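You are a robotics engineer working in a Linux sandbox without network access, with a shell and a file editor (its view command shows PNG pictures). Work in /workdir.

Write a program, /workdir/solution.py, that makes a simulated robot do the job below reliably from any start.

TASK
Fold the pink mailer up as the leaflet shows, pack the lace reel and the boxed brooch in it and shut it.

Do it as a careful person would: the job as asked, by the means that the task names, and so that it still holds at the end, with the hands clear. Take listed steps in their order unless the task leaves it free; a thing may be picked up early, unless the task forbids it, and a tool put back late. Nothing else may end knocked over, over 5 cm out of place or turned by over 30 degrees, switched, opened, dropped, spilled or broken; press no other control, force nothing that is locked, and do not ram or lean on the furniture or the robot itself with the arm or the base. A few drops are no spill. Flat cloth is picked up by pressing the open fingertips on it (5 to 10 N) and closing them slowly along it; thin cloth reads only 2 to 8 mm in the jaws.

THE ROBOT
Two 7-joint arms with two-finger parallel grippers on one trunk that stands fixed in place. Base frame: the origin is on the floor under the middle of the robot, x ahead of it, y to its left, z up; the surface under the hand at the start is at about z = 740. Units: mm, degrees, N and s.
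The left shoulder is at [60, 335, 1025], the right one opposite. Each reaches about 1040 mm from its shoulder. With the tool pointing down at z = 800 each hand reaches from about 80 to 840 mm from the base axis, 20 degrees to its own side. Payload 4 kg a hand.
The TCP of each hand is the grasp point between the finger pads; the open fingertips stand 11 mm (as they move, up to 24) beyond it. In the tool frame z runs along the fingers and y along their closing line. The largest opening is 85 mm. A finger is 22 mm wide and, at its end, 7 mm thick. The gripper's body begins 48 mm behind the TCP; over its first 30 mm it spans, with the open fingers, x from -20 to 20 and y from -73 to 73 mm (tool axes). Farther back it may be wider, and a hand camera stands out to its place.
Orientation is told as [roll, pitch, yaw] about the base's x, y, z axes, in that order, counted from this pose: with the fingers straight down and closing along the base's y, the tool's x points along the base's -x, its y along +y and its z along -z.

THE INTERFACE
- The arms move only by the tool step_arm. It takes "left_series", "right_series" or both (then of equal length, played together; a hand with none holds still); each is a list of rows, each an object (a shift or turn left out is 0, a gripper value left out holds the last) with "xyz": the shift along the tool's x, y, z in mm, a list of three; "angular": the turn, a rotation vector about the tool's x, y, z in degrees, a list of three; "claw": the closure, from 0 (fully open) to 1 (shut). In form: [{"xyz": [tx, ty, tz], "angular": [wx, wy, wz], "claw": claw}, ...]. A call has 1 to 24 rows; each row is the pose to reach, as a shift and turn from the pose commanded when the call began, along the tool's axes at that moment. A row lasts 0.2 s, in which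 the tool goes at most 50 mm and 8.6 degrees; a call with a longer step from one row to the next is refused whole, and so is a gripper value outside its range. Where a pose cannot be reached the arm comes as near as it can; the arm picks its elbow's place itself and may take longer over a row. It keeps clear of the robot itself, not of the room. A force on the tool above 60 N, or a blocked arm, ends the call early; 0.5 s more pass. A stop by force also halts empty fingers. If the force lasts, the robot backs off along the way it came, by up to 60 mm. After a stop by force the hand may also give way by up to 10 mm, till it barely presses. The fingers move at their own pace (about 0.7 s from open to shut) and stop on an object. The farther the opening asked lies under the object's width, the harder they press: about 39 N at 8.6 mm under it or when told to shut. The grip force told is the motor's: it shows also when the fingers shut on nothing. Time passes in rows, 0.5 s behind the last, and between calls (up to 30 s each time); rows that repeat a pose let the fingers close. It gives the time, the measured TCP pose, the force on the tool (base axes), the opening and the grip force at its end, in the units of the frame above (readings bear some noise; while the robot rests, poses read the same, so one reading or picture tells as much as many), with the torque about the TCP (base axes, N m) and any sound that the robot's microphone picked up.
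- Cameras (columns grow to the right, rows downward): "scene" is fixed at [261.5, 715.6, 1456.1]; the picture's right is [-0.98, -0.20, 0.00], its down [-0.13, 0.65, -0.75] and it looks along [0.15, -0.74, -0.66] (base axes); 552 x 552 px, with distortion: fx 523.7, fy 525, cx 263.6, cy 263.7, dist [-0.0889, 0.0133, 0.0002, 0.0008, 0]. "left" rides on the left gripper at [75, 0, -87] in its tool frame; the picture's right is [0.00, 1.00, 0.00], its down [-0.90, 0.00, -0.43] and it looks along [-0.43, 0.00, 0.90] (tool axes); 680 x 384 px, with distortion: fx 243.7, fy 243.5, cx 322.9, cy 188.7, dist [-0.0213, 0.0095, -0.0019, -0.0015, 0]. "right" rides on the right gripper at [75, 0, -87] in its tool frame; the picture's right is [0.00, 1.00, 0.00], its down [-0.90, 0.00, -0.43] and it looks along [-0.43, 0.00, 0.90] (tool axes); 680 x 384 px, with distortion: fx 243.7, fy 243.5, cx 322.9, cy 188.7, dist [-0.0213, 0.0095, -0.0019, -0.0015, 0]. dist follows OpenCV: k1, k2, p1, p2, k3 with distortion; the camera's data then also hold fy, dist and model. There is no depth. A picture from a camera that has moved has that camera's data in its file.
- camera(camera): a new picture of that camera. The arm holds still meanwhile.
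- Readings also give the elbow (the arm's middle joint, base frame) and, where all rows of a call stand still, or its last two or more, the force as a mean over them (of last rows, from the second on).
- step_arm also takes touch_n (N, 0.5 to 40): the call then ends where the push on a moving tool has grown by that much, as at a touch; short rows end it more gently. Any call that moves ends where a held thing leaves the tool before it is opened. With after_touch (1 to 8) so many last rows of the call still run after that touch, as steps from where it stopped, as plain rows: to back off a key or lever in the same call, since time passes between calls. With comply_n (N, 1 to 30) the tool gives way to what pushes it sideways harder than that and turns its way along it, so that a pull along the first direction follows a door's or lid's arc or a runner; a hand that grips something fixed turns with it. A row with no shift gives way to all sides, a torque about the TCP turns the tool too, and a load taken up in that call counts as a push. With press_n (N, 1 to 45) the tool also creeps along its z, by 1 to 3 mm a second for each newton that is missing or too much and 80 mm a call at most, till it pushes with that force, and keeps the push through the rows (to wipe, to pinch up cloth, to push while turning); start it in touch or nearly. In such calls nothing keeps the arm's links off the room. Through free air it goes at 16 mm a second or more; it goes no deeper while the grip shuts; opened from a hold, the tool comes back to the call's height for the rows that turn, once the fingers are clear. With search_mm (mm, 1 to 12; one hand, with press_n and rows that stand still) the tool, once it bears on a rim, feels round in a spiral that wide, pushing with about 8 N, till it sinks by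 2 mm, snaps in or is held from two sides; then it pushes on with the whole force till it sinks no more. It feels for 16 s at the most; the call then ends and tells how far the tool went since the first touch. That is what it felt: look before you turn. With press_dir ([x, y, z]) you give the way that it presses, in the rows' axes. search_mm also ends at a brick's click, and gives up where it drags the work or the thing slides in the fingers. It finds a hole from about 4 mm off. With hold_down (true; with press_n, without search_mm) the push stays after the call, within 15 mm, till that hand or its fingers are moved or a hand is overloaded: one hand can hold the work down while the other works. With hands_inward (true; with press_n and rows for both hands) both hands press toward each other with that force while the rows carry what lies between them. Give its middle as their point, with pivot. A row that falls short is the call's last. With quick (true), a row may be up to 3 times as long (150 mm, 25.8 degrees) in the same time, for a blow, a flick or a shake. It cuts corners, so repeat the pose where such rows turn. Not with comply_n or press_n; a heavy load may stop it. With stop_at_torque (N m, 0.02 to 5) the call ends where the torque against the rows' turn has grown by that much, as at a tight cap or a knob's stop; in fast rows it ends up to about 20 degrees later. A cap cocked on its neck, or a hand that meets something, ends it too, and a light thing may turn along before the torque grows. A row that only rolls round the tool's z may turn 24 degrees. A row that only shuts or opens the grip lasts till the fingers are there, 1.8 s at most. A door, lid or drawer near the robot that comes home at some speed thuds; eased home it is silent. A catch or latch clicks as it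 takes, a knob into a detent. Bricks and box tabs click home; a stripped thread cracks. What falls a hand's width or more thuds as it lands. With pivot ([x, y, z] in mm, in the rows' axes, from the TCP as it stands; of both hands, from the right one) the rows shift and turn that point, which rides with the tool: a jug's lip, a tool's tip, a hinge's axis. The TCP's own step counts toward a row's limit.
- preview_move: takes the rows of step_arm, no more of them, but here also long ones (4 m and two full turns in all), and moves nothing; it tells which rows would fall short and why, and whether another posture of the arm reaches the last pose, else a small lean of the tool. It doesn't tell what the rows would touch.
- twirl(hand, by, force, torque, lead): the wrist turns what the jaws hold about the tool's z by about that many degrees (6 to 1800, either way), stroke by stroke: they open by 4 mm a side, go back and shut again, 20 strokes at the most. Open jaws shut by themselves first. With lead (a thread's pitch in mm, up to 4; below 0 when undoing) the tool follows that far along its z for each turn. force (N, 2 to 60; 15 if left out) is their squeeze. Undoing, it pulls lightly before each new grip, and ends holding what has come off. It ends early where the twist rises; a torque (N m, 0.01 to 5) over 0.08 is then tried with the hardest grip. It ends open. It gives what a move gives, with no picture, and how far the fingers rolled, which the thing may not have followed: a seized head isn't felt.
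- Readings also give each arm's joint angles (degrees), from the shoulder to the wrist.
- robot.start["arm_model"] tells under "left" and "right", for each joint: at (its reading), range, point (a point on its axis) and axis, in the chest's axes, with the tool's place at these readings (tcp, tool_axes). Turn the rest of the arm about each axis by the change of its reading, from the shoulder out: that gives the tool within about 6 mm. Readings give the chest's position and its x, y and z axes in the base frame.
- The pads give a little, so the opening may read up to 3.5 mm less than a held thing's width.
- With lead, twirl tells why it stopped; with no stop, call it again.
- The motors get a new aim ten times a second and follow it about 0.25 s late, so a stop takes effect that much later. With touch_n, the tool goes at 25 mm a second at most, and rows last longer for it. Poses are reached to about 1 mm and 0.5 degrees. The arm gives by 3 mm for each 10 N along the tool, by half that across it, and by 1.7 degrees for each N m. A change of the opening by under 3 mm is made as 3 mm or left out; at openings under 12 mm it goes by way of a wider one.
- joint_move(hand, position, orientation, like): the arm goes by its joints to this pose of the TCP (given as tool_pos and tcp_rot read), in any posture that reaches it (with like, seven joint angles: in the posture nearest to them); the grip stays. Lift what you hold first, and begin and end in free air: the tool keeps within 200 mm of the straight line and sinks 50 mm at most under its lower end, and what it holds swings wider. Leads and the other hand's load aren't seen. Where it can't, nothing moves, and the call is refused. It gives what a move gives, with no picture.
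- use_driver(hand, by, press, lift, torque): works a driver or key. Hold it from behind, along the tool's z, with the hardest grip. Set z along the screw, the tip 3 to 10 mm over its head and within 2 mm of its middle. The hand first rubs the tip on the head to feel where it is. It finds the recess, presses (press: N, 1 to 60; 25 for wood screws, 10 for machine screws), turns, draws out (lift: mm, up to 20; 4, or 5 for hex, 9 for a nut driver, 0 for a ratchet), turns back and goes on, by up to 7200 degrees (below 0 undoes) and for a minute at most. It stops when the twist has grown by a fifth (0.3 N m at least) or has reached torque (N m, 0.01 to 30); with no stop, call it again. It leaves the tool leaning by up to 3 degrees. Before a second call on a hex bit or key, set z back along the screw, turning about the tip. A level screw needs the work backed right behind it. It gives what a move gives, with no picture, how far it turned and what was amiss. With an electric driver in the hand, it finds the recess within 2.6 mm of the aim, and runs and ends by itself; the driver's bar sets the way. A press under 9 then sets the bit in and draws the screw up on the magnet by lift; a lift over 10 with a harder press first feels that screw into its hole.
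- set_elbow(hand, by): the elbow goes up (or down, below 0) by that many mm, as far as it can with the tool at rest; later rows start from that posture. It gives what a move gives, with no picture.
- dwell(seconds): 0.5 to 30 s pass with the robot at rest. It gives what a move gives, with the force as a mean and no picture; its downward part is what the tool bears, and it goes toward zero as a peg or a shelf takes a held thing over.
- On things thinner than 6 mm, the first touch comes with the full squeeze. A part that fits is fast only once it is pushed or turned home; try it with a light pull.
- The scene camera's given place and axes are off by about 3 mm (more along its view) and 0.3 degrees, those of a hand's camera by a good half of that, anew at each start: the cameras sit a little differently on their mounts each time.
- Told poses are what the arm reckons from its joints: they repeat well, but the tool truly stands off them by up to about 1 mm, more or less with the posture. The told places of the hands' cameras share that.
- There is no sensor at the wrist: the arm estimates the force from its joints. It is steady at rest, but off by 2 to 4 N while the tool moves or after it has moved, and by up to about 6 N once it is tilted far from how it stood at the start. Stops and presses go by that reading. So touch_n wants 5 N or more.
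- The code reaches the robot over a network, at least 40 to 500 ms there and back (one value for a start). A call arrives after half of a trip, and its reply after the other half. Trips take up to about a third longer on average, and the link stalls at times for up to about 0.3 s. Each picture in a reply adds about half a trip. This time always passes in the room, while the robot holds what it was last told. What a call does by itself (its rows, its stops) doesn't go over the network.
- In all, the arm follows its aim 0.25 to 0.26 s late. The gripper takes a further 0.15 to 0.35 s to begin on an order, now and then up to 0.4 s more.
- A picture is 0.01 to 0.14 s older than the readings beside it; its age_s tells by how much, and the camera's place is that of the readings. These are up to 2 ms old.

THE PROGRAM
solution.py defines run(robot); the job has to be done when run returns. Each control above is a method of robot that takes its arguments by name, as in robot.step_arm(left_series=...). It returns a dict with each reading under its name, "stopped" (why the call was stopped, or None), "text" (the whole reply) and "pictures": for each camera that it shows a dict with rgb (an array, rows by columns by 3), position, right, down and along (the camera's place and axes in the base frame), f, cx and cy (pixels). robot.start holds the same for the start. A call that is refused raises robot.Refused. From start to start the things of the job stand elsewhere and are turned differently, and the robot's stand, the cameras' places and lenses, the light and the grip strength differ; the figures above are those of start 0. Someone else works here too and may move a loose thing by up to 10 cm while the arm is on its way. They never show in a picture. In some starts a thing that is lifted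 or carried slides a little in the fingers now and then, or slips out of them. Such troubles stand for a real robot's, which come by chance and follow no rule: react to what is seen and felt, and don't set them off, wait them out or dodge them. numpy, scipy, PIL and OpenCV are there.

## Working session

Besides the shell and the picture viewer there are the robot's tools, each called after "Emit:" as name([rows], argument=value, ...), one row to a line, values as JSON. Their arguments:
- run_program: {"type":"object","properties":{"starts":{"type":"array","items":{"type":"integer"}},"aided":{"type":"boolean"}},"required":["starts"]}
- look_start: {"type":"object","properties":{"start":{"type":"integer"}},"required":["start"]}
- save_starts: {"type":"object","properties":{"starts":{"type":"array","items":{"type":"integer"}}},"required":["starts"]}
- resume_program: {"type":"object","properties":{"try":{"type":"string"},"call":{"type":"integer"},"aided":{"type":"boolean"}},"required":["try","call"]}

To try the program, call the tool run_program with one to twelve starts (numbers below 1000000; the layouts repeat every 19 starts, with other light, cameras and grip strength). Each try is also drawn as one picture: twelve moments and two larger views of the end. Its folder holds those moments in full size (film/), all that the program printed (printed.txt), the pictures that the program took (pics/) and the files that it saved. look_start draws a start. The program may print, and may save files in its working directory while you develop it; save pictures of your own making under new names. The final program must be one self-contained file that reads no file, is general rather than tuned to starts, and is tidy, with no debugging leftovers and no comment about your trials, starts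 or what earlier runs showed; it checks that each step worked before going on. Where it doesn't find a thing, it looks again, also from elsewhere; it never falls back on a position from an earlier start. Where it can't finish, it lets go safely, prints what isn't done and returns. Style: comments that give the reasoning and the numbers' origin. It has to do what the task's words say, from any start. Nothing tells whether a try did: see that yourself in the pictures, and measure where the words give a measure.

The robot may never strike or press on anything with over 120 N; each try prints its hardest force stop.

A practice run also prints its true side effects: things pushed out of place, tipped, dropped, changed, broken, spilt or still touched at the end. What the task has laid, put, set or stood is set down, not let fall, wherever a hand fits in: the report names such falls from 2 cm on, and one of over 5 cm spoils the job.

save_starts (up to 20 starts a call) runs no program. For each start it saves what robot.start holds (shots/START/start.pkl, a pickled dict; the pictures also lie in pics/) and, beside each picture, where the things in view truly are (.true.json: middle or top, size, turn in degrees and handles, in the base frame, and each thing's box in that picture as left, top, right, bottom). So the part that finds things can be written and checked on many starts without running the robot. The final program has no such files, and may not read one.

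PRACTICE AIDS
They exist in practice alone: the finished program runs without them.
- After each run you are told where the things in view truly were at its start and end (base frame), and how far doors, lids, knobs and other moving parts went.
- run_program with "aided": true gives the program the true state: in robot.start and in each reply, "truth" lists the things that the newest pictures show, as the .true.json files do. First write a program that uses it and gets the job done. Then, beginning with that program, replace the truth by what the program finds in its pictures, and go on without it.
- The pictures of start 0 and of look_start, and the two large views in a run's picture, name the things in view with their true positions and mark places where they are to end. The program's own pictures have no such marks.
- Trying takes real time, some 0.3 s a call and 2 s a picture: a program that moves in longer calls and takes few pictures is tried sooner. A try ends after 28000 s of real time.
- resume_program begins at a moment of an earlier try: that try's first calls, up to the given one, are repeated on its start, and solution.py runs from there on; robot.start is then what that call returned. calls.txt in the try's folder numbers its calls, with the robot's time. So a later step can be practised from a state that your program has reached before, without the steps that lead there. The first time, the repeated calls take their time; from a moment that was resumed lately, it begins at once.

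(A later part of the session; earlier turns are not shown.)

```bash
cd /workdir && sed -n 520,1000p solution.py
```

```text
    def gap(self, s):
        return self.now[HAND[s] + '_finger_gap']

    def squeeze(self, s):
        return self.now[HAND[s] + '_finger_force']

    def joints(self, s):
        return self.now[HAND[s] + '_joint angles']

    def load(self, s):
        return np.linalg.norm(self.force(s))

    def miss(self, s):
        return np.linalg.norm(self.pose(s)[0] - self.aim[s][0])

    def settle(self, s):
        """In free air, and after a stop, the measured pose is the commanded one."""
        self.aim[s] = self.pose(s)
        self.strained.discard(s)

    def note(self, reply):
        self.now = reply
        self.clicks += str(reply.get('heard', '')).count('click')

    def view(self, s):
        return View(self.robot.camera(camera=HAND[s])['pictures'][HAND[s]], self.mounts[s])

    def wait(self, seconds):
        self.note(self.robot.dwell(seconds=seconds))

    def grip(self, s, gap):
        """In a call of its own, so that the fingers are there before the arm goes on."""
        self.move({s: [(None, None, gap)] * 2})

    def release(self, s, gap):
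        """Open, and end a push, so that the hand doesn't dive when it comes free."""
        self.move({s: [(*self.pose(s), gap)] * 3})

    def press(self, s, newtons, rows=3, hold=True, turn=np.eye(3)):
        """Bear straight down; with hold the push stays while the other hand works."""
        position, axes = self.aim[s]
        self.play({s: [(position, turn @ axes, None)] * rows}, press_n=newtons, hold_down=hold,
                  press_dir=(axes.T @ vec(0, 0, -1)).tolist())
        self.settle(s)
        self.strained.add(s)
        if hold:  # the arm gives 3 mm for 10 N
            self.aim[s] = self.aim[s][0] - 0.3 * self.force(s) * (0.5, 0.5, 1), turn @ axes

    def move(self, paths, mm=45, deg=8.4, **options):
        """Play each hand's waypoints together, leg by leg, at most mm and deg to a row of 0.2 s.
        Returns False if a touch ended the move."""
        rows = {s: [] for s in paths}
        last = dict(self.aim)
        for k in range(max(map(len, paths.values()))):
            legs, count = {}, 1
            for s, path in paths.items():
                position, axes, gap = path[min(k, len(path) - 1)]
                position = last[s][0] if position is None else position
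                axes = last[s][1] if axes is None else axes
                shift, turn = position - last[s][0], Rotation.from_matrix(last[s][1].T @ axes).as_rotvec()
                legs[s], last[s] = (*last[s], shift, turn, gap), (position, axes)
                size = max(np.linalg.norm(shift) / mm, np.degrees(np.linalg.norm(turn)) / deg)
                count = max(count, int(np.ceil(size - 1e-6)))
            for s, (position, axes, shift, turn, gap) in legs.items():
                rows[s] += [(position + f * shift, axes @ Rotation.from_rotvec(f * turn).as_matrix(), gap)
                            for f in np.arange(1, count + 1) / count]
        return self.play(rows, **options)

    def play(self, rows, carrying=False, **options):
        for first in range(0, max(map(len, rows.values())), 24):
            series = {}
            for s, path in rows.items():
                origin, start = self.aim[s]
                series[HAND[s] + '_series'] = [
                    {'xyz': ((position - origin) @ start).tolist(),
                     'angular': Rotation.from_matrix(start.T @ axes).as_rotvec(degrees=True).tolist(),
                     **({} if gap is None else {'claw': float(np.clip(1 - gap / 85, 0, 1))})}
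                    for position, axes, gap in path[first:first + 24]]
                self.aim[s] = path[first:first + 24][-1][:2]
            self.note(self.robot.step_arm(**series, **options))
            stopped = self.now['stopped'] or ''
            short = re.search(r'out of reach.*?row (\d+).*?short by ([\d.]+) mm', self.now['text'])
            for s in rows:
                if stopped or short or (s in self.strained and self.load(s) < 6):
                    self.settle(s)
            if 'held thing' in stopped and carrying:
                raise Slipped
            # The rest still has to be played if only a flap has passed between the jaws, or if a
            # joint's stop has kept a hand a few mm from one row.
            if 'held thing' in stopped or (short and not stopped and float(short.group(2)) < 12):
                row = re.search(r'row (\d+)', stopped) or short
                first += int(row.group(1)) - bool(stopped) if row else 0
                return self.move({s: path[first:] for s, path in rows.items()}, carrying=carrying, **options)
            if stopped and 'touch_n' in options:
                return False
            if stopped or short:
                raise Failed(stopped or 'a hand cannot reach its place')
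            if 'press_n' not in options and any(self.load(s) < 6 and self.miss(s) > 25 for s in rows):
                raise Failed('a hand did not get where it was sent')
        return True

    def take_posture(self, s, position, axes, joints):
        """Go there in the posture nearest to these joint angles, or stay if the robot finds no way."""
        turn = Rotation.from_matrix(axes @ DOWN.T).as_euler('xyz', degrees=True)
        with contextlib.suppress(self.robot.Refused):
            self.note(self.robot.joint_move(hand=HAND[s], position=position.tolist(),
                                            orientation=turn.tolist(), like=list(joints)))
            self.settle(s)


# -------------------------------------------------------------------------------------------------
# The job
#
# A crease of this card gives at about 0.16 N m. Let go, it keeps 0.52 of the angle that it was bent
# to, or 0.59 if it was held there for a few seconds; friction lets it rest up to 14 degrees lower.
# So flaps that have to stay square by themselves are bent to 160 or 170 degrees. The mailer weighs
# next to nothing: one hand always holds it down while the other folds.
# Places are in the mailer's frame, and come from its pattern and the size of the fingers.
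# -------------------------------------------------------------------------------------------------

UP = (0, 0, 1)
# Joint angles for a hand from above and from the side: the elbow is up and a little inward, and the
# wrist is bent backward. Bent forward, the last joint's stop would force the elbow out to the wall.
POSTURE_ABOVE = (44, 26, 41, 85, 162, -93, 0)
POSTURE_SIDE = (5, 46, 40, 115, 108, -84, -13)
# For a hand close in front of the robot, with the wrist bent forward: that keeps the elbow off the mast.
POSTURE_NEAR = (25, 20, -40, 110, 15, 65, 110)
ROOM = (258, 705)   # wanted range of wrist_room: the elbow's range less a margin
SURVEY = ((400, 200), (520, 330), (340, 300), (560, 150))  # x and y of the posts to search from
PIVOT = 45          # x of the centre of the smallest circle round the blank (radius 235)
OVERHANG_X = 87     # base's middle behind the table's edge: the front wall overhangs by 26 mm
# The robot's plate is level with the table and ends at x = 163. No hand fits between it and an edge
# nearer than NEAREST_EDGE; the blank then stays on the top, with room for a finger before it.
NEAREST_EDGE, FLUSH_X = 215, 143
# Rise, roll and swing of a hand that holds the back wall down: 13 mm clear of the upright base.
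BEHIND = (45, 0, 40)
ITEM_NAME = {'round': 'lace reel', 'square': 'boxed brooch'}
# x and |y| at which the things are set down, side by side. The lid's wings hang down beside them at
# |y| = 65. The jaws round the brooch need room, so they hold it ahead of the reel, at GRIP_X from its
# middle. Being let go from a tilt, both end about 3 mm farther inward.
SLOT = {'round': (20, 29), 'square': (-10, 35)}
GRIP_X = {'round': 0, 'square': -11}
STRADDLE = 50       # opening with which the jaws reach about 45 mm down both the lid and its tuck flap
# The open hand's outermost points from the TCP: fingertips, links, camera and the block behind it.
HAND_CORNERS = np.array([(0, y * s, z) for s in HAND for y, z in ((50, 10), (73, -25), (73, -60))]
                        + [(70, 0, -85), (102, 0, -100), (-55, 0, -100)], float)


class Job:
    """The steps. Each returns whether its check shows that it worked."""

    def __init__(self, robot):
        self.arms = Arms(robot)
        self.start_views = [View(picture) for picture in robot.start['pictures'].values()]
        self.frame = None      # the mailer's place
        self.angles = {}       # its creases, as last seen or expected
        self.edge = None       # the table's near edge
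        self.overhang = True   # whether there is room for the blank to overhang it
        self.items = {}        # shape -> Frame
        self.lifter = RIGHT    # the hand that lifts the front edge; the other one holds
        self.closer = LEFT     # the hand that shuts the lid; the reel is packed on its side
        self.tuck_bend = 113   # the tuck flap's tip clears the front wall from 106 degrees on

    # -- Postures ---------------------------------------------------------------------------------

    def side_post(self, s):
        """Waypoint from which this hand's camera sees the whole mailer."""
        return self.frame.tip((-10, s * 215, 100), from_side(s, 40, 0, -8))

    def bend_wrist(self, s, posture, axes=DOWN):
        """Take up this posture if the wrist is bent the other way. The hand swings wide and may sink
        by 50 mm, so that is done high above the upright lid; and elsewhere if the robot finds no way."""
        arms, z = self.arms, TABLE_Z + 315
        if arms.joints(s)[5] * posture[5] > 0:
            return
        near = vec(*self.frame.point((0, s * 150, 0))[:2], z) if self.frame else vec(400, arms.pose(s)[0][1], z)
        posts = [near] + [vec(x, s * y, z) for x, y in SURVEY]
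        for start, end in zip([near] + posts, posts):
            arms.move({s: [(start, None, None)]})
            arms.take_posture(s, end, axes, posture)
            if arms.joints(s)[5] * posture[5] > 0:
                return
        raise Failed('the %s wrist could not be turned over' % HAND[s])

    def mind_wrist(self, s):
        """An upright hand is nearly in line with its forearm, and may have come out bent forward."""
        self.bend_wrist(s, POSTURE_SIDE, from_side(s, 60, 45))

    def mind_elbow(self, s):
        """At the side post, take up the posture again if the elbow has wandered off."""
        if np.abs(np.subtract(self.arms.joints(s), POSTURE_SIDE))[[2, 5]].max() > 18:
            self.arms.take_posture(s, *self.side_post(s)[:2], POSTURE_SIDE)

    # -- Looking ----------------------------------------------------------------------------------

    def sight(self, sides, free=None):
        """Update the mailer's place and the free creases from these hands' cameras. One view shows
        about 100 points of its outline. With too few, or few for a mailer that seems to have been
        moved, the hands look again from higher up."""
        arms, guess = self.arms, self.frame
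        for look in range(3):
            if look:
                arms.move({s: [(arms.aim[s][0] + vec(0, 0, 50), None, None)] for s in sides})
            seen = Sighting([arms.view(s) for s in sides], guess, self.angles, free)
            if seen.support >= (40 if seen.frame.offset(self.frame)[0] < 15 else 80):
                self.frame, self.angles = seen.frame, seen.angles
                return seen
            guess = seen.frame
        raise Failed('the mailer is not to be seen')

    def sight_creases(self, s, free):
        """Update only the creases, where the mailer is held and too little of it shows to place it by."""
        self.angles = Sighting([self.arms.view(s)], self.frame, self.angles, free, sway=1.5).angles
        return self.angles

    def look_down(self, x, y, middle=0):
        """Both cameras' views from high up, y to either side of the middle. With the hands pitched
        back, they look almost straight down and see the table's edge too."""
        arms, axes, z = self.arms, ry(18) @ DOWN, TABLE_Z + 290
        for s in HAND:
            self.bend_wrist(s, POSTURE_ABOVE, axes)
        arms.move({s: [(vec(*arms.aim[s][0][:2], z), None, 85), (vec(x, middle + s * y, z), axes, 85)] for s in HAND})
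        return [arms.view(s) for s in HAND]

    def survey(self):
        """Find the blank, the table's edge and the two things."""
        views, blank = list(self.start_views), None
        for x, y in SURVEY:
            above = self.look_down(x, y)
            views += above
            blank = find_blank(above) or find_blank(views)
            self.edge = find_table_edge(above) if self.edge is None else self.edge
            self.items = {**self.items, **find_items(above)}
            if len(self.items) < 2:
                self.items = {**find_items(self.start_views), **self.items}
            if blank and self.edge is not None and len(self.items) == 2:
                self.frame = Sighting(above, blank, {}).frame
                return True
        raise Failed('the blank, the table edge, the reel or the brooch was not found')

    # -- Bringing the blank to the table's edge ---------------------------------------------------

    @staticmethod
    def corner(frame, sx, sy, clearance, z):
        """Waypoint with the upright fingertips in the notch between an ear and a side wall."""
        axes = frame.axes.T @ DOWN
        half = (TIP_CORNERS[::2] @ axes.T).max(0)
        return frame.tip((sx * (53 + half[0] + clearance), sy * (128 + half[1] + clearance), z), axes)

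    def plan_stroke(self, goal):
        """(corners by side, frames to pass) of the stroke that turns the blank nearest to the goal.

        Two fingers in opposite notches cage the blank. It is first slid to where it can turn
        clear of the things and with both fingers over the table, and then turned."""
        yaw = wrap(self.frame.yaw - goal.yaw)
        # The blank's circle and half a thing's diagonal make 275 mm.
        x = np.polyval(self.edge, goal.y) + 160
        places = [place for place in (Frame(x, goal.y + y, goal.yaw) for y in (0, 35, -35))
                  if place.y == goal.y or all(place.offset(item)[0] > 275 for item in self.items.values())]

        def between(a, b):
            count = int(max(a.offset(b)[0] / 22, a.offset(b)[1] / 6)) + 1
            return [Frame(a.x + f * (b.x - a.x), a.y + f * (b.y - a.y), a.yaw + f * wrap(b.yaw - a.yaw))
                    .shifted(-PIVOT, 0) for f in np.arange(1, count + 1) / count]

        def possible(corners, frames):
            for frame in frames:
                at = {s: self.corner(frame, *corners[s], 1.5, 0) for s in HAND}
                if at[LEFT][0][1] - at[RIGHT][0][1] < 70 or not all(  # the arms must not cross
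                        ROOM[0] < wrist_room(s, at[s]) < ROOM[1]
                        and at[s][0][0] > np.polyval(self.edge, at[s][0][1]) + 8 for s in HAND):
                    return False
            return True

        start = self.frame.shifted(PIVOT, 0)
        for left in np.linspace(0, yaw, int(abs(yaw) / 3) + 2)[:-1]:
            for place in places:
                via = place.shifted(0, 0, yaw) if abs(yaw) > 12 else start
                end = place.shifted(0, 0, left) if left else goal.shifted(PIVOT, 0)
                frames = between(start, via) + between(via, end)
                for sx, sy in ((-self.lifter, 1), (self.lifter, 1), (1, -1), (-1, -1)):
                    corners = {LEFT: (sx, sy), RIGHT: (-sx, -sy)}
                    if possible(corners, [self.frame] + frames):
                        return corners, frames
        raise Failed('the hands cannot reach round the blank')

    def sight_blank(self):
        """Look at the flat blank with both cameras. Returns the views; None if it had to be searched
        for. They show over 110 points of its outline even before the cameras are calibrated."""
        views = {s: self.arms.view(s) for s in HAND}
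        both = list(views.values())
        guesses = [self.frame] + [frame for frame in [find_blank(both)] if frame]
        seen = max((Sighting(both, frame, {}) for frame in guesses), key=lambda seen: seen.support)
        if seen.support < 70:
            self.survey()
            return None
        self.frame = seen.frame
        return views

    def move_apart(self, goals):
        """Both hands to these waypoints, passing each other 220 mm apart: the wrists touch at 125."""
        def spread(at):
            more = max(220 - (at[LEFT][0][1] - at[RIGHT][0][1]), 0) / 2
            return {s: (at[s][0] + vec(0, s * more, 0), at[s][1], 0) for s in HAND}

        stops = spread(self.arms.aim), spread(goals), goals
        self.arms.move({s: [stop[s] for stop in stops] for s in HAND})

    def place_blank(self):
        """Slide the blank between the two things and square to the table's edge. Where there is room
        its front wall overhangs, since card this thin is hard to get hold of on the bare top."""
        arms = self.arms
        ys = np.arange(-200, 201, 2.0)  # far from both things, but near the robot's middle
        room = np.min([np.abs(ys - item.y) for item in self.items.values()], 0)
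        y = ys[np.argmax(np.minimum(room, 320) - 0.2 * np.abs(ys))]
        self.lifter = RIGHT if y > 0 else LEFT  # the far hand, which has room for its wrist
        edge = np.polyval(self.edge, y)
        self.overhang = edge > NEAREST_EDGE
        goal = Frame(edge + (OVERHANG_X if self.overhang else FLUSH_X), y, -np.degrees(np.arctan(self.edge[0])))
        # The cage leaves the blank a play of 7 mm and 4 degrees. As a rule it trails on the far side,
        # so the fingers aim short; if it ends too near, they aim that much farther out.
        beyond = -6
        for _ in range(8):
            before, (corners, _) = self.frame, self.plan_stroke(goal.shifted(beyond, 0))
            self.move_apart({s: self.corner(before, *corners[s], 9, 110) for s in HAND})
            if not self.sight_blank() or self.frame.offset(before)[0] > 15 or self.frame.offset(before)[1] > 6:
                continue
            planned, (corners, frames) = corners, self.plan_stroke(goal.shifted(beyond, 0))
            if corners != planned:
                self.move_apart({s: self.corner(self.frame, *corners[s], 9, 110) for s in HAND})
            stops = [(self.frame, 9, 60), (self.frame, 9, 8), (self.frame, 9, -0.5), (self.frame, 5, -0.5),
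                     (self.frame, 1.5, -0.5), *[(frame, 1.5, -0.5) for frame in frames],
                     (frames[-1], 1.5, -0.5), (frames[-1], 9, 0), (frames[-1], 9, 30), (frames[-1], 9, 120)]
            arms.move({s: [self.corner(f, *corners[s], clearance, z) for f, clearance, z in stops] for s in HAND})
            self.frame = frames[-1]
            views = self.sight_blank()
            x, y, _ = goal.local(self.frame.origin)
            if views and abs(x) < 20 and abs(y) < 15 and self.frame.offset(goal)[1] < 7:
                if abs(x) < 8:
                    return self.calibrate_cameras(views)
                beyond = max(beyond - x, -6)
        raise Failed('the blank could not be brought to the table edge')

    def calibrate_cameras(self, views):
        """The folds need the mailer's place to about 1.5 mm; a camera's mount alone is off by more."""
        arms = self.arms
        arms.move({s: [self.frame.tip((20, s * 170, 130), from_side(s, 50))] for s in HAND})
        mounts, frame, support = calibrate({s: [views[s], arms.view(s)] for s in HAND}, self.frame)
        if support < 400:  # of about 750: it has been moved between the views
            self.survey()
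            return False
        arms.mounts, self.frame = mounts, frame
        return True

    # -- The back wall and the front wall ---------------------------------------------------------

    def lifting(self, x, z, lean):
        """Waypoint of the lifter's shut fingers, with the tips' edge that faces the card at x, z.
        They lean back, so that the card's edge rests on them, and stay clear of its thumb notch."""
        return self.frame.tip((x, self.lifter * 26, z), ry(-lean) @ DOWN, at=(-11, 0, TIP))

    def holding(self, x, y, z, slant=(52, 90, 8)):
        """Waypoint of the other hand's shut fingers, z above the table and y to their own side."""
        s = -self.lifter
        return self.frame.touch((x, s * y, z), UP, from_side(s, *slant))

    def crease_back(self):
        """Hold the back wall down, swing the base up by the overhanging edge, and tip the blank
        back on its base: the back wall and the lid then stand off the table."""
        arms, lifter, holder = self.arms, self.lifter, -self.lifter
        reach = END_X + 113.5  # from the back crease to the front edge

        def under_edge(angle, lean):  # 20 mm deep, and 3 mm into the card so that it grips
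            x = END_X - reach * cos(angle) + 20 * sin(lean) / cos(lean) + 3
            return self.lifting(x, reach * sin(angle) - 20, lean)

        def on_face(angle, lean):
            return self.lifting(END_X - 146 * cos(angle) - CARD / 2 * sin(angle), 146 * sin(angle), lean)

        def on_top(angle, radius=140):
            place = (END_X + 4 - radius * cos(angle), lifter * 26, radius * sin(angle) + 4)
            return self.frame.tip(place, DOWN, at=(11, 0, TIP))

        self.bend_wrist(lifter, POSTURE_NEAR)
        if not self.overhang:
            return self.crease_on_table()
        arms.move({holder: [self.holding(92, y, z, BEHIND) for y, z in ((60, 60), (10, 25), (10, 5))],
                   lifter: [self.lifting(x, z, 12) for x, z in ((-128, 50), (-122, 25), (-119, -20))]})
        arms.press(holder, 20)
        arms.move({lifter: [under_edge(*stop) for stop in ((0, 12), (4, 12), (10, 12), (20, 14), (32, 18))]}, mm=25)
        arms.move({lifter: [under_edge(45, 22), *(on_face(angle, 24) for angle in (60, 75, 88, 96, 96, 96, 96)),
                            on_face(80, 20), on_face(62, 16), on_face(45, 12), self.lifting(-75, 165, 0)]})
        arms.move({holder: [self.holding(92, 40, 35, BEHIND), self.holding(60, 150, 130)],
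                   lifter: [self.lifting(-75, 165, 0), on_top(70, 165)]})
        arms.move({lifter: [*(on_top(angle) for angle in (56, 42, 28, 14, 3)), self.lifting(-60, 130, 0)]})
        self.angles['back'] = 40
        return self.sight(HAND, {'back': 10, 'lid': 5, 'front': 5}).angles['back'] > 22

    def crease_on_table(self):
        """The same with no overhang. One open pad pushes on the front edge with about 9 N and lifts it
        by friction. It may slip, but each lift leaves the edge a little higher, until the pad goes
        under it. The jaws then pinch the front wall and set the base down, which creases that wall too."""
        arms, s, holder = self.arms, self.lifter, -self.lifter
        reach = END_X + 113.5

        def pad(angle, radius, lean, gap=85):
            """The near pad's tip at this angle and radius about the back crease's foot."""
            place = vec(END_X, s * 40, -0.3) + radius * leaning(90 - angle)
            return self.frame.tip(place, ry(-lean) @ from_side(s, 90), gap, at=(0, s * gap / 2, tip_reach(gap)))

        def on_wall(angle, gap=0, z=30):
            """The jaws round the upright front wall, z above its crease, with the base at this angle."""
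            place = vec(END_X, s * 40, z + CARD / 2) + 2 * END_X * leaning(90 - angle)
            return self.frame.tip(place, from_side(s, 90), gap)

        retreat = [self.holding(92, 10, 12, BEHIND), self.holding(92, 40, 35, BEHIND), self.holding(60, 150, 130)]
        arms.move({holder: [self.holding(92, y, z, BEHIND) for y, z in ((60, 60), (10, 25), (10, 5))],
                   s: [pad(angle, radius, 3) for angle, radius in ((28, 200), (12, 180), (3, reach + 9))]})
        arms.press(holder, 30)
        # The lean keeps the far pad off the base; the hand turns with the card, or the edge would roll off.
        for peak, lean, push in ((24, 3, 7), (30, 8, 7.5), (34, 13, 8)):
            arms.move({s: [pad(3, reach + 9, lean), pad(0, reach + 5, lean), pad(0, reach - push, lean)]}, mm=5)
            angles = (2, *range(6, peak, 4), peak, peak, peak)
            arms.move({s: [pad(angle, reach - push, lean - angle) for angle in angles]}, mm=3)
            arms.move({s: [pad(0.45 * peak, reach - push / 2, lean - 0.45 * peak),
                           pad(0.3 * peak, reach + 9, lean)]}, mm=6)
        arms.move({s: [pad(3, reach + 12, 22), pad(1, reach + 5, 22), pad(1, 153, 22)]}, mm=10)
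        stops = ((6, 150, 22), (14, 148, 22), (28, 145, 22), (42, 143, 22, 70), (60, 144, 22, 60),
                 (75, 140, 14, 45), (89, 134, 0, 30))
        arms.move({s: [pad(*stop) for stop in stops] + [on_wall(90)]}, mm=20)
        if not self.pinched(s):
            arms.move({s: [on_wall(90, 85), on_wall(60, 85, 100)], holder: retreat})
            self.sight(HAND, {'back': 10})
            return False
        arms.wait(2)
        arms.move({s: [on_wall(angle) for angle in (75, 60, 48)]}, mm=20)
        arms.move({holder: retreat})
        arms.move({s: [on_wall(angle) for angle in (36, 24, 12, 1)]}, mm=20)
        arms.move({s: [on_wall(0, 60)] * 3 + [on_wall(0, 60, 100), self.lifting(-60, 130, 0)]})
        self.frame = self.frame.shifted(20, 0)  # the wall springs back against the near pad
        self.angles.update({'back': 40, 'front': 44})
        return self.sight(HAND, {'back': 10, 'lid': 5, 'front': 10}).angles['back'] > 22

    def fold_front(self):
        """Hold the base down and bend the front wall far over. Its ears land on the side walls and
        are bent outward, which takes about 17 N. It has to end between 85 and 91 degrees, or the
        inner side walls catch on its ears or on itself: 3 s at the peak leave it near 89."""
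        arms, lifter, holder = self.arms, self.lifter, -self.lifter

        def under_edge(angle):
            return self.lifting(-END_X - 62 * cos(angle) + 9, 62 * sin(angle) - 20, 12)

        def on_face(angle, rise=80, radius=52, deeper=0):
            place = vec(-END_X - radius * cos(angle), lifter * 26, CARD / 2 + radius * sin(angle) - deeper)
            axes = ry(-8) @ from_side(lifter, rise, 90)
            return self.frame.touch(place, (-sin(angle), 0, -cos(angle)), axes, CARD / 2)

        self.bend_wrist(lifter, POSTURE_NEAR)
        first = 0 if self.overhang else 26
        arms.move({holder: [self.holding(24, y, z) for y, z in ((60, 60), (15, 25), (15, 5))],
                   lifter: [self.lifting(x, z, 12) for x, z in ((-120, 80), (-122, 20), (-119, 62 * sin(first) - 20))]})
        arms.press(holder, 30)
        arms.move({lifter: [under_edge(angle) for angle in (0, 0, 8, 16, 26, 38, 50) if angle >= first]}, mm=20)
        arms.move({lifter: [on_face(65, 90, 44), on_face(80, 88, 48), on_face(100, 85, 50), on_face(120),
                            on_face(140, 78, deeper=2)]}, mm=25)
        arms.move({lifter: [on_face(152, 78, deeper=8), *[on_face(160, 78, deeper=10)] * 15,
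                            on_face(150), on_face(135)]}, mm=6)
        arms.move({lifter: [*(on_face(angle) for angle in (110, 90, 70)),
                            self.frame.tip((-85, lifter * 26, 90), from_side(lifter, 80, 90))]})
        self.mind_wrist(lifter)
        arms.move({lifter: [self.frame.tip((-20, lifter * 130, 140), from_side(lifter, 60, 45), 50)]})
        self.angles.update({'front': 92, ('front ear', LEFT): -42, ('front ear', RIGHT): -42})
        return self.sight([lifter], {'front': 15, 'back': 10}).angles['front'] > 70

    def pinched(self, s):
        """Shut the jaws, and tell whether one thickness of card is between them."""
        self.arms.move({s: [(None, None, 0)] * 5})
        return 1.5 < self.arms.gap(s) < 5

    def bear_down(self, s, newtons=20):
        """Press the mailer on the table by a pinched wall. The pads slide from about the grip force
```

```bash
cd /workdir && sed -n 1000,1300p solution.py
```

```text
        """Press the mailer on the table by a pinched wall. The pads slide from about the grip force
        on, unless a fingertip stands on the base. The push tips the hand up by a degree, which
        would lift the far side, so the hand dips against that."""
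        if self.arms.pose(s)[0][2] > TABLE_Z + 30:
            newtons = min(newtons, 0.65 * self.arms.squeeze(s))
        self.arms.press(s, newtons, turn=rx(s * newtons / 18))

    def hold_back_wall(self):
        """Slide the open jaws over the back wall's flat ear, raise the wall and pinch it. That hand
        then holds the mailer, and keeps the wall square, which the side wall needs to roll over.
        The inner fingertip stands on the base; at this slant the hand's body just clears the side
        flap, and its camera the wing."""
        arms, s, holder = self.arms, self.lifter, -self.lifter

        def astride(angle, x, y, gap, z=32):
            axes = ry(90 - angle) @ from_side(s, 23)
            return self.frame.tip((END_X + x, s * y, z), axes, gap, at=(0, 0, tip_reach(gap)))

        arms.move({s: [self.frame.tip((20, s * 150, 120), from_side(s, 45, 15), 50),
                       self.frame.tip((76, s * 170, 90), from_side(s, 30, -18), 50), astride(70, 28, 150, 50)],
                   holder: [self.holding(20, 18, 14), self.holding(-24, 30, 12), self.holding(-24, 30, 4)]})
        arms.press(holder, 20)
        arms.move({s: [astride(70, 28, 90, 50)]})
        arms.move({s: [astride(74, 5, 88, 50), astride(80, -12, 76, 50), astride(90, -21, 66, 50)]}, mm=15)
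        arms.move({s: [astride(90, -14, 66, 34, 24), astride(90, -6, 66, 18, 17), astride(90, 0, 66, 0, 13)]})
        if not self.pinched(s):
            arms.grip(s, 50)
            arms.move({s: [astride(90, 0, 150, 50)]})
            self.sight([s], {'back': 10})
            return False
        arms.move({holder: [self.holding(-22, 60, 60),
                            self.frame.tip((20, holder * 150, 130), from_side(holder, 45, 45, 8))]})
        self.angles['back'] = 90
        return True

    def move_in(self):
        """Drag the mailer from the edge to where both wrists have room to come from the sides."""
        arms, s, old = self.arms, self.lifter, self.frame
        self.frame = Frame(max(np.polyval(self.edge, old.y) + 120, 430), old.y, 0)
        position, axes = arms.pose(s)
        end = self.frame.point(old.local(position)), self.frame.axes @ old.axes.T @ axes
        arms.move({s: [(position + vec(0, 0, 1.5), axes, 0), (end[0] + vec(0, 0, 1.5), end[1], 0), (*end, 0)],
                   -s: [(None, None, 0), self.side_post(-s)]}, mm=30)
        self.bear_down(s)
        self.sight([-s], {'front': 10, 'lid': 5})
        return 1.5 < arms.gap(s) < 5

    # -- Ears and side walls ----------------------------------------------------------------------

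    def swing_flap(self, s, end, crease_y, z, axes, peak, start_x=84, longer=0, hold=0):
        """Carry a flap of the wall at this end (+1 back, -1 front) round its upright crease with the
        shut fingers, and go out the same way: farther out, its tip would catch on the pads.
        A crease yields to 5 N, so more than that at the peak tells that the fingers got stuck."""
        arms = self.arms

        def at(x, y, higher=0):
            return self.frame.tip((end * x, s * y, z + higher), axes)

        def behind(angle):
            radius = longer + np.interp(angle, (10, 85, 110, 165), (35, 30, 39, 39))
            place = (end * (END_X + 1 - radius * sin(angle)), s * (crease_y + radius * cos(angle)), z)
            return self.frame.touch(place, (end * cos(angle), s * sin(angle), 0), axes, CARD / 2)

        angles = [angle for angle in (10, 35, 60, 85, 110, 130, 150) if angle < peak] + [peak]
        arms.move({s: [at(start_x, 150, 11), at(start_x - 2, 112), *map(behind, angles)]}, mm=30)
        free = arms.load(s) < 14
        if hold:
            arms.wait(hold)
        arms.move({s: [*map(behind, angles[:3:-1] + [100]), at(21, crease_y + 26), at(21, 145, 8)]}, mm=30)
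        return free

    def poking(self, s, x):
        """Waypoints that push the ear at x in to 100 degrees. It then rests at the top of its
        friction's range; under 75 degrees its foot would stand on the side wall and lock it."""
        return [self.frame.tip((x, s * y, z), from_side(s, 28)) for y, z in ((135, 22), (100, 17), (81, 17), (135, 22))]

    def fold_ears(self, s):
        """The ears are pushed at their feet: higher up, the push would tip their wall."""
        arms = self.arms
        self.mind_elbow(s)
        for name, end, swing, start_x in (('back ear', 1, -16, 84), ('front ear', -1, 10, 112)):
            if self.angles.get((name, s), 0) < 60:
                free = self.swing_flap(s, end, EAR_Y, 16.5, from_side(s, 28, 0, swing), 165, start_x, hold=0.5)
                self.angles[name, s] = 84 if free else 45
                if not free:
                    break
        arms.move({s: [self.side_post(s)]})
        # An ear stands out of the outline only up to about 35 degrees, so the fit starts there.
        swung = [(name, s) for name in ('back ear', 'front ear') if self.angles[name, s] > 60]
        self.angles.update(dict.fromkeys(swung, 40))
        seen = self.sight([s], {'front': 3, **dict.fromkeys(swung, 15)})
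        folded = [ear for ear in swung if seen.angles[ear] > 25]
        self.angles.update(dict.fromkeys(folded, 84))
        if len(folded) < 2:
            return False
        # The hand brushes the back ear while it is at the front one, so that is pushed in again. And
        # until the first side wall is up nothing holds the front wall, so that is nudged upright.
        path = [self.frame.tip((20, s * 150, 40), from_side(s, 28)), *self.poking(s, 20)]
        if s != self.lifter:
            nudge = (-84, 130), (-84, 66), (-66, 66), (-60, 66), (-60, 66), (-74, 66), (-74, 150)
            path += [self.frame.tip((x, s * y, 42), from_side(s, 28)) for x, y in nudge]
        arms.move({s: path})
        self.angles['front'] = 90
        return True

    def raise_side(self, s):
        """The holder tips the mailer so that a finger gets under the side flap. The finger raises
        it till the outer wall lies on the ears, and goes on to break the crease at the wall's top."""
        arms, holder = self.arms, -s
        arms.clicks = 0  # the next one is this side's tab

        def at(y, z, rise):
            return self.frame.tip((-22, s * y, z), from_side(s, rise))

        def behind(angle, radius, rise, slope):
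            """At this angle and radius about the foot crease, against card of this slope."""
            place = (-22, s * (SIDE_Y + radius * cos(angle)), CARD / 2 + radius * sin(angle))
            return self.frame.touch(place, (0, s * sin(slope), -cos(slope)), from_side(s, rise), CARD / 2)

        # It tips about its far edge, the other side's wall or flat flap, and so by 50 mm at the near one.
        far, tilt = (SIDE_Y, 10) if self.angles.get(('outer', holder), 0) else (214, 6.7)
        position, axes = arms.pose(holder)
        pivot, turn = self.frame.point((0, holder * far, 0)), self.frame.axes @ rx(s * tilt) @ self.frame.axes.T
        tipped = pivot + turn @ (position + vec(0, 0, 1) - pivot), turn @ axes, 0
        arms.move({s: [at(236, 70, 36), at(228, 26, 33)], holder: [tipped]}, deg=3)
        arms.move({s: [at(194, 12, 33)]})
        arms.move({holder: [(position - vec(0, 0, 1), axes, 0)]}, deg=3)
        self.bear_down(holder)
        arms.move({s: [behind(*stop) for stop in ((25, 101, 30, 40), (40, 99, 28, 60), (55, 97, 30, 80),
                                                  (70, 95, 35, 95), (85, 93, 40, 110), (100, 91, 45, 130),
                                                  (112, 88, 50, 150), (120, 80, 60, 170), (125, 70, 65, 190))]}, mm=20)
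        arms.move({s: [at(55, 85, 60), at(90, 95, 50), at(140, 90, 42), self.side_post(s)]})
        self.angles.update({('outer', s): 47, ('top', s): 45})
        seen = self.sight_creases(s, {('outer', s): 10, ('top', s): 10, ('inner', s): 5})
        if seen['outer', s] < 15:  # an ear that has sprung back locks it
            before_ears = self.frame.tip((0, s * 140, 60), from_side(s, 28))
            arms.move({s: [before_ears, *self.poking(s, 20), *self.poking(s, -20), before_ears, self.side_post(s)]})
        return seen['outer', s] > 25 and seen['top', s] > 20

    def roll_side(self, s):
        """One open finger raises the outer wall again, the other rolls the inner wall over the
        ears; then the jaws shut on the double wall, and a push on its top sends the tab home."""
        arms, upright = self.arms, ry(-15) @ DOWN  # the lean keeps the hand off the lid

        def outer_finger(y, z, rise, gap):
            axes = ry(-15) @ from_side(s, rise, 90)
            return self.frame.tip((-5, s * y, z), axes, gap, at=(0, s * gap / 2, tip_reach(gap)))

        def above(x, y, z, gap=0):
            return self.frame.tip((x, s * y, z), upright, gap)

        arms.move({s: [self.side_post(s)]})
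        self.mind_elbow(s)
        arms.move({s: [outer_finger(205, 50, 38, 50)]})
        raising = (195, 38), (165, 42), (135, 46), (110, 47), (86, 46)
        arms.move({s: [outer_finger(y, z, 38, 50) for y, z in raising]}, mm=30)
        rolling = (44, 60, 50), (38, 75, 45), (32, 90, 40), (27, 90, 34)
        arms.move({s: [outer_finger(85.5, *stop) for stop in rolling]}, mm=20)
        arms.move({s: [outer_finger(85, 25, 90, 22)] * 2 + [above(-5, 80, 23)] * 5}, mm=20)
        rolled = 6 < arms.gap(s) < 13  # outer wall, ear and inner wall
        arms.move({s: [above(-5, 78, 23, 30)] * 3 + [above(-25, 78, 90, 30)]})
        if rolled:
            arms.move({s: [above(-10, 78, 95)] * 2 + [above(0, 78, 72)]})
            arms.press(s, 14, rows=8, hold=False)
            if not arms.clicks:
                arms.press(s, 24, rows=6, hold=False)
            arms.move({s: [above(-10, 76, 100)]})
        self.mind_wrist(s)
        self.angles.update({('outer', s): 90, ('top', s): 90, ('inner', s): 90})
        return rolled and arms.clicks > 0

    def change_hands(self):
        """The free hand pinches the front wall, and the other lets go of the back wall."""
        arms, s = self.arms, -self.lifter

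        def astride(y, z):
            return self.frame.tip((-END_X - 1, s * y, z), from_side(s, 60), 35)

        arms.move({s: [self.frame.tip((-30, s * 75, 125), from_side(s, 70, 45), 35), astride(44, 80), astride(20, 36)]})
        if not self.pinched(s):
            arms.grip(s, 35)
            arms.move({s: [astride(50, 90), self.side_post(s)]})
            self.sight([s], {'front': 10})
            return False
        self.bear_down(s)
        arms.release(-s, 30)
        arms.move({-s: [self.frame.tip((54, -s * 150, 38), from_side(-s, 23), 30), self.side_post(-s)]})
        self.sight([-s], {('front ear', -s): 10})
        return True

    def let_go_of_box(self):
        """With both hands off, see whether the side walls stay up. The fit starts from walls that
        have sprung halfway out, since upright ones fit inside any outline."""
        arms, s = self.arms, -self.lifter
        arms.release(s, 35)
        arms.move({s: [self.frame.tip((-52, s * 50, 90), from_side(s, 60), 35), self.side_post(s)],
                   -s: [(None, None, None), self.side_post(-s)]})
        self.angles.update({('outer', s): 65 for s in HAND})
        seen = self.sight(HAND, {'lid': 5, **{('outer', s): 10 for s in HAND}})
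        self.closer = self.hand_for(self.items['round'])
        return all(abs(seen.angles['outer', s] - 90) < 12 for s in HAND)

    # -- Packing ----------------------------------------------------------------------------------

    def hand_for(self, item):
        return LEFT if self.frame.local(item.origin)[1] > 0 else RIGHT

    def plan_grasp(self, shape):
        """(hand, Frame of the thing turned to the jaws, lean) with room for the wrist and the hand.

        The jaws close across the box. The reel goes to the back of it, so that hand leans away
        from the lid. The last joint's range lets a hand turn inward only."""
        item = self.items[shape]
        s, mailer = self.hand_for(item), rim_points(self.frame, self.angles)
        if shape == 'round':
            choices = [(s * yaw, 17) for yaw in range(0, 181, 15)]
        else:
            choices = [(s * ((s * item.yaw + 20) % 90 - 20 + more), lean) for lean in (0, 10) for more in (0, 90)]

        def want(choice):
            position, axes, _ = waypoint = self.gripping(Frame(item.x, item.y, choice[0]), shape, choice[1], 0, 0)
            hand = position + HAND_CORNERS @ axes.T
            clearance = np.linalg.norm(hand[:, None] - mailer, axis=2).min()
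            return max(ROOM[0] + 10 - wrist_room(s, waypoint), 0) + 2 * max(25 - clearance, 0)

        yaw, lean = min(choices, key=want)
        return s, Frame(item.x, item.y, yaw), lean

    @staticmethod
    def gripping(place, shape, lean, z, gap, tilt=0):
        """Waypoint of the jaws round a thing that is z above this place. The tilt is about its lower
        edge on the side that the hand then leans to."""
        tips = vec(GRIP_X[shape], 0, 5 + 11 * sin(lean))  # their lowest corner 5 mm up the thing
        edge = vec(0, -np.sign(tilt) * ITEM_WIDTH / 2, 0)
        return place.tip(edge + rx(tilt) @ (tips - edge) + vec(0, 0, z), rx(tilt) @ ry(-lean) @ DOWN, gap,
                         at=(0, 0, tip_reach(ITEM_WIDTH)))

    def spot_item(self, s, shape):
        """Note where this hand's camera shows the thing. Returns the view, or None if it isn't there."""
        view, item = self.arms.view(s), self.items[shape]
        score, place = fit_item(view, item.x, item.y, TABLE_Z + ITEM_HEIGHT, shape, reach=50)
        place = place if score > ITEM_SCORE else find_items([view]).get(shape)
        self.items[shape] = place or self.search_item(shape)
        return view if place else None

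    def search_item(self, shape):
        """Look over the table from above, from several places."""
        for x, y in SURVEY:
            place = find_items(self.look_down(x, y, self.frame.y / 2)).get(shape)
            if place:
                return place
        raise Failed('the %s is not to be seen' % ITEM_NAME[shape])

    def pick_up(self, shape):
        """Returns the hand that holds the thing, its place and the hand's lean; None if it failed."""
        arms = self.arms
        s, planned, lean = self.plan_grasp(shape)
        arms.move({s: [self.gripping(planned, shape, lean, 110, 85)]})
        view, item = self.spot_item(s, shape), self.items[shape]
        if not view or item.offset(planned)[0] > 12:
            return None
        place = Frame(item.x, item.y, planned.yaw + (wrap(item.yaw - planned.yaw, 90) if shape == 'square' else 0))
        # It may be moved at any time, and jaws that shut beside its middle would tip it over.
        rose = find_rose(view, item)
        if all(arms.move({s: [self.gripping(place, shape, lean, z, 85)]}, **options)
               and np.linalg.norm(find_rose(arms.view(s), item) - rose) < 4
               for z, options in ((28, {}), (0, {'touch_n': 10}))):
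            arms.move({s: [(None, None, 44)] * 5})
            if abs(arms.gap(s) - 53) < 4:
                return s, place, lean
            arms.grip(s, 85)
        arms.move({s: [self.gripping(place, shape, lean, 110, 85)]})
        self.spot_item(s, shape)
        return None

    def pack(self, shape):
        """The hand's links are wider than the box leaves room for beside a wall, so the thing is
        tilted, set down on its inner edge and let go. It is carried low for as long as it can be."""
        arms = self.arms
        held = self.pick_up(shape)
        if not held:
            return False
        s, place, lean = held
        # Nothing holds the box, so it may have been moved. If not, two cameras have placed it better.
        known = self.frame
        if self.sight([-s]).frame.offset(known)[0] < 8:
            self.frame = known
        side = self.closer if shape == 'round' else -self.closer
        x, y = SLOT[shape]

        def over_slot(z, gap, back=0, inward=0):
            slot = self.frame.shifted(x - back, side * (y - inward))
            return self.gripping(slot, shape, lean, CARD + 0.5 + z, gap, side * 17)

        beside = self.frame.shifted(-20, s * 215)
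        try:
            arms.move({s: [self.gripping(place, shape, lean, 15, 44), self.gripping(beside, shape, lean, 18, 44),
                           self.gripping(self.frame.shifted(-20, s * 135), shape, lean, 78, 44),
                           over_slot(75, 44, 12, 15), over_slot(40, 44, 4, 8), over_slot(14, 44)]}, carrying=True)
            arms.move({s: [over_slot(0, 44)]}, carrying=True, touch_n=8)
        except Slipped:
```

```bash
cd /workdir && sed -n 1300,1570p solution.py
```

```text
        except Slipped:
            self.items[shape] = Frame(*arms.pose(s)[0][:2], 0)
            if abs(self.frame.local(arms.pose(s)[0])[1]) > SIDE_Y:
                arms.move({s: [(arms.pose(s)[0] + vec(0, 0, 80), None, 85)]})
                return False
        arms.release(s, 62)
        arms.move({s: [(arms.aim[s][0] + vec(0, 0, 20), None, 62), over_slot(55, 62, 0, 8), over_slot(110, 62, 20, 8),
                       self.frame.tip((0, 0, 125), DOWN, 85)]})
        found = self.find_in_box(s, shape)
        self.mind_wrist(s)
        arms.move({s: [self.frame.tip((-20, s * 140, 140), from_side(s, 70, 45), 85), self.side_post(s)]})
        return found

    def find_in_box(self, s, shape):
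        """Whether the thing lies in the box. The walls' shade weakens its outline there."""
        z = TABLE_Z + CARD + ITEM_HEIGHT
        score, place = fit_item(self.arms.view(s), self.frame.x, self.frame.y, z, shape, reach=50)
        if score > 0.4:
            self.items[shape] = place
        return score > 0.4

    # -- The lid ----------------------------------------------------------------------------------
    #
    # It has no catch: only the tuck flap's spring against the front wall keeps it shut. So that
    # flap is bent no farther than it takes to enter, and a finger has to lead it in.

    def astride_wing(self, s, angle, radius, gap):
        """Waypoint of the jaws round a wing of the upright lid, with the tips at this radius."""
        place = (END_X + 0.8 - radius * sin(angle), s * (WING_Y + radius * cos(angle)), 115)
        return self.frame.tip(place, from_side(s, 10, 0, -angle), gap)

    def hold_lid(self):
        """Slide the open jaws over a flat wing, as far as the palm allows, and pinch the upright lid."""
        arms, s = self.arms, -self.closer
        arms.move({side: [self.side_post(side)] for side in HAND})
        for side in HAND:
            self.mind_elbow(side)
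        self.sight(HAND, {'lid': 5})
        arms.move({s: [self.astride_wing(s, 0, radius, 36) for radius in (88, -13)]})
        if not self.pinched(s):
            arms.grip(s, 36)
            arms.move({s: [self.astride_wing(s, 0, 88, 36)]})
            return False
        self.bear_down(s, 15)
        return True

    def break_crease(self, s):
        """A new crease is half as stiff again for its first 11 degrees. A push that overcomes that
        can twist the box in the other hand, so the wing is first pinched and turned."""
        arms = self.arms
        if arms.gap(s) > 1:  # this hand has held the lid
            arms.release(s, 30)
        else:
            arms.move({s: [self.astride_wing(s, 0, 88, 30)]})
        arms.move({s: [self.astride_wing(s, 0, 10, 30)]})
        arms.move({s: [self.astride_wing(s, angle, 10, 0) for angle in (0, 0, 0, 0, 0, 8, 16, 24, 28, 28)]})
        arms.move({s: [self.astride_wing(s, 18, radius, 24) for radius in (10, 10, 10, 10, 85)]})

    def fold_wing(self, s):
        """Swing the wing round like an ear, so that it rests a little past square. It is checked
        from low down: from higher up it would have the box behind it, pink on pink."""
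        arms, wing, axes = self.arms, ('wing', s), from_side(s, 10, 0, -16)
        if wing not in self.angles:
            self.break_crease(s)
        free = self.swing_flap(s, 1, WING_Y, 118, axes, 172, longer=2, hold=1.5)
        arms.move({s: [self.frame.tip((21, s * 190, 80), axes)]})
        view = arms.view(s)
        spots = self.frame.point([(x, s * WING_Y, z) for x in (15, 20, 25) for z in (118, 124, 130)])
        if free and view.sample(view.pink, view.project(spots)[None]).mean() > 0.5:
            self.angles[wing] = 94
            return True
        self.angles[wing] = 15
        arms.move({s: [self.side_post(s)]})
        self.sight([s], {wing: 15})
        return False

    def astride_tuck(self, tuck, y, gap):
        """Waypoint of the closer's jaws round the tuck flap of the upright lid, from the side. This
        far from the crease, the inner finger clears the folded wing up to 90 degrees."""
        place = HINGE + LID * leaning(0) + 33 * leaning(tuck) + vec(0, self.closer * y, 0)
        return self.frame.tip(place, ry(-tuck) @ from_side(self.closer, 10), gap)

    def hold_tuck(self):
        """Take the lid over by its tuck flap, so that the other hand is free for its wing."""
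        arms, s = self.arms, self.closer
        arms.move({s: [self.astride_tuck(0, y, 36) for y in (150, 110, 38)]})
        if not self.pinched(s):
            arms.grip(s, 36)
            arms.move({s: [self.astride_tuck(0, 150, 36)]})
            return False
        self.bear_down(s, 15)
        return True

    def on_side_wall(self, y, z):
        """Waypoint of the other hand's shut, nearly level fingers, z above the table."""
        s = -self.closer
        return self.frame.touch((15, s * y, z), UP, from_side(s, 4))

    def hold_side_wall(self):
        """Press on the outer half of the wall's top (66 mm high), clear of the wing's way."""
        self.arms.move({-self.closer: [self.on_side_wall(*stop) for stop in ((130, 76), (79, 74), (79, 68))]})
        self.arms.press(-self.closer, 20)

    def bend_tuck(self):
        """Turn the pinched flap square, and let go where it rests. While it is unbent, a push on it
        would swing the lid instead."""
        arms, s = self.arms, self.closer
        self.hold_side_wall()
        arms.release(s, 0)  # ends the push, but keeps the pinch
        arms.move({s: [self.astride_tuck(tuck, 38, 0) for tuck in range(0, 89, 8)]})
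        turned = self.pinched(s) and arms.force(-s)[2] > 8
        arms.move({s: [self.astride_tuck(tuck, 38, 0) for tuck in range(88, 40, -8)]})
        arms.grip(s, 30)
        arms.move({s: [self.astride_tuck(48, 120, 30)]})
        self.angles['lid'] = 0
        return turned

    def across_lid(self, near, pitch):
        """Waypoint of the closer's open jaws, from above, with the near fingertip's lowest corner at
        this place and the far one higher by this pitch."""
        s = self.closer
        place = near + STRADDLE / 2 * leaning(pitch - 90) - vec(0, s * 10, 0)
        return self.frame.tip(place, ry(-pitch) @ from_side(s, 60), STRADDLE, at=(-11, 0, tip_reach(STRADDLE)))

    def on_tuck(self, lid, tuck, radius=46):
        """The near finger on the tuck flap, and the far one on the lid once that leans enough."""
        near = HINGE + LID * leaning(lid) + radius * leaning(lid + tuck) + CARD / 2 * leaning(lid + tuck - 90)
        below_lid = (HINGE - near) @ leaning(lid - 90) + CARD / 2
        return self.across_lid(near, max(lid - np.degrees(np.arccos(below_lid / STRADDLE)), -12))

    def on_lid(self, lid, off=CARD / 2):
        """The far finger alone on the lid; the near one is then in front of the box."""
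        return self.across_lid(HINGE + 76 * leaning(lid) + off * leaning(lid - 90) - vec(STRADDLE, 0, 0), 0)

    def tuck_in(self):
        """The open jaws straddle the crease between lid and tuck flap: one finger swings the lid,
        and the other keeps the flap bent till its tip is behind the front wall. Returns False if
        the tip lands on that wall."""
        arms, s, lid, bend = self.arms, self.closer, self.angles['lid'], self.tuck_bend
        self.tuck_bend += 4  # for another try
        position, axes, gap = self.on_tuck(lid, 30)
        z = TABLE_Z + 250
        arms.move({s: [(vec(*arms.aim[s][0][:2], z), None, gap), (vec(*position[:2], z), axes, gap),
                       (position, axes, gap)]})
        # The near finger only slides toward the crease, so its friction keeps the lid from running ahead.
        stops = (lid, 46), (lid, 60), (np.clip(lid, 8, 40), 92), (np.clip(lid, 22, 40), 106), (40, bend), (48, bend)
        arms.move({s: [self.on_tuck(*stop) for stop in stops]}, mm=12, deg=5)
        stops = (57, bend, 44), (62, bend - 2, 38), (65, bend - 5, 33)
        return arms.move({s: [self.on_tuck(*stop) for stop in stops]}, touch_n=10)

    def shut_lid(self):
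        """Lead the tuck flap in, press the lid home, and wait while its crease takes the set."""
        arms, s = self.arms, self.closer
        if arms.force(-s)[2] < 8:
            self.hold_side_wall()
        tucked = self.angles['lid'] > 60  # with the flap outside, the lid springs back to 55 or less
        if tucked:
            arms.move({s: [self.frame.tip((-40, s * 140, 200), from_side(s, 60), STRADDLE), self.on_lid(50, 40)]})
        if tucked or self.tuck_in():
            arms.move({s: [self.on_lid(lid) for lid in (67, 78, 88)]}, touch_n=12)
            arms.press(s, 10, rows=6, hold=False)
            arms.wait(3)
        position = arms.pose(s)[0]
        arms.move({s: [(position + vec(0, 0, 15), None, None)]}, mm=4)
        # Seen from low down, a lid ajar shows against the table. The fit starts from one, since from
        # about 85 degrees on the lid lies inside the box's outline.
        low = {side: self.frame.tip((-10, side * 215, 90), from_side(side, 22, 0, -8)) for side in HAND}
        arms.move({s: [(position + vec(0, y, 110), None, None) for y in (0, s * 160)] + [low[s]],
                   -s: [self.on_side_wall(79, 76), self.on_side_wall(140, 80), low[-s]]})
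        arms.wait(3)
        self.angles.update({'lid': 70, 'tuck': 108})
        return self.sight(HAND, {'lid': 8, 'tuck': 8}).angles['lid'] > 78

    # -- Ending -----------------------------------------------------------------------------------

    def clear_hands(self):
        self.arms.move({s: [self.frame.tip((-30, s * 230, 230), from_side(s, 65), 85)] for s in HAND})
        return True

    def give_up(self):
        """Set down what is carried, open the jaws, and draw the hands back along their fingers."""
        arms = self.arms
        for s in HAND:
            arms.settle(s)
            if abs(arms.gap(s) - 53) < 4 and arms.squeeze(s) > 10:
                arms.move({s: [(arms.aim[s][0] - vec(0, 0, 110), None, None)]}, touch_n=8)
            arms.release(s, min(arms.gap(s) + 12, 85))
            back = arms.aim[s][0] - 80 * arms.aim[s][1][:, 2]
            arms.move({s: [(back, None, None), (vec(*back[:2], max(back[2], TABLE_Z + 200)), None, None)]}, touch_n=20)

    # -- Steps that come in pairs -------------------------------------------------------------------

    def pack_reel(self):
        return self.pack('round')

    def pack_brooch(self):
        return self.pack('square')

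    def first_ears(self):
        return self.fold_ears(-self.lifter)

    def first_raise(self):
        return self.raise_side(-self.lifter)

    def first_roll(self):
        return self.roll_side(-self.lifter)

    def second_ears(self):
        return self.fold_ears(self.lifter)

    def second_raise(self):
        return self.raise_side(self.lifter)

    def second_roll(self):
        return self.roll_side(self.lifter)

    def first_wing(self):
        return self.fold_wing(self.closer)

    def second_wing(self):
        return self.fold_wing(-self.closer)


# (step, tries, what it does). A step tells whether it worked and can be begun again if it didn't.
STEPS = (
    (Job.survey, 1, 'find the blank and the two things'),
    (Job.place_blank, 2, 'bring the blank to the edge of the table'),
    (Job.crease_back, 3, 'crease the back wall'),
    (Job.fold_front, 3, 'fold the front wall up'),
    (Job.hold_back_wall, 3, 'fold the back wall up'),
    (Job.move_in, 1, 'move the mailer from the edge'),
    (Job.first_ears, 3, 'fold the first ears in'),
    (Job.first_raise, 3, 'raise the first side wall'),
    (Job.first_roll, 4, 'roll the first side wall over'),
    (Job.change_hands, 3, 'change hands'),
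    (Job.second_ears, 3, 'fold the other ears in'),
    (Job.second_raise, 3, 'raise the other side wall'),
    (Job.second_roll, 4, 'roll the other side wall over'),
    (Job.let_go_of_box, 1, 'check the box'),
    (Job.pack_reel, 10, 'pack the lace reel'),
    (Job.pack_brooch, 10, 'pack the boxed brooch'),
    (Job.hold_lid, 3, 'take the lid'),
    (Job.first_wing, 3, 'fold the first wing'),
    (Job.hold_tuck, 3, 'take the lid by its tuck flap'),
    (Job.second_wing, 3, 'fold the other wing'),
    (Job.bend_tuck, 1, 'bend the tuck flap'),
    (Job.shut_lid, 3, 'shut the lid'),
    (Job.clear_hands, 1, 'clear the hands'),
)


def run(robot):
    job = Job(robot)
    for number, (step, tries, _) in enumerate(STEPS):
        try:
            if not any(step(job) for _ in range(tries)):
                raise Failed('its check failed')
        except (Failed, robot.Refused) as trouble:
            print('Could not %s: %s.' % (STEPS[number][2], trouble))
            print('Not done: %s.' % '; '.join(what for _, _, what in STEPS[number:]))
            with contextlib.suppress(Failed, robot.Refused):
                job.give_up()
            return
    print('The mailer is folded, packed and shut.')
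```

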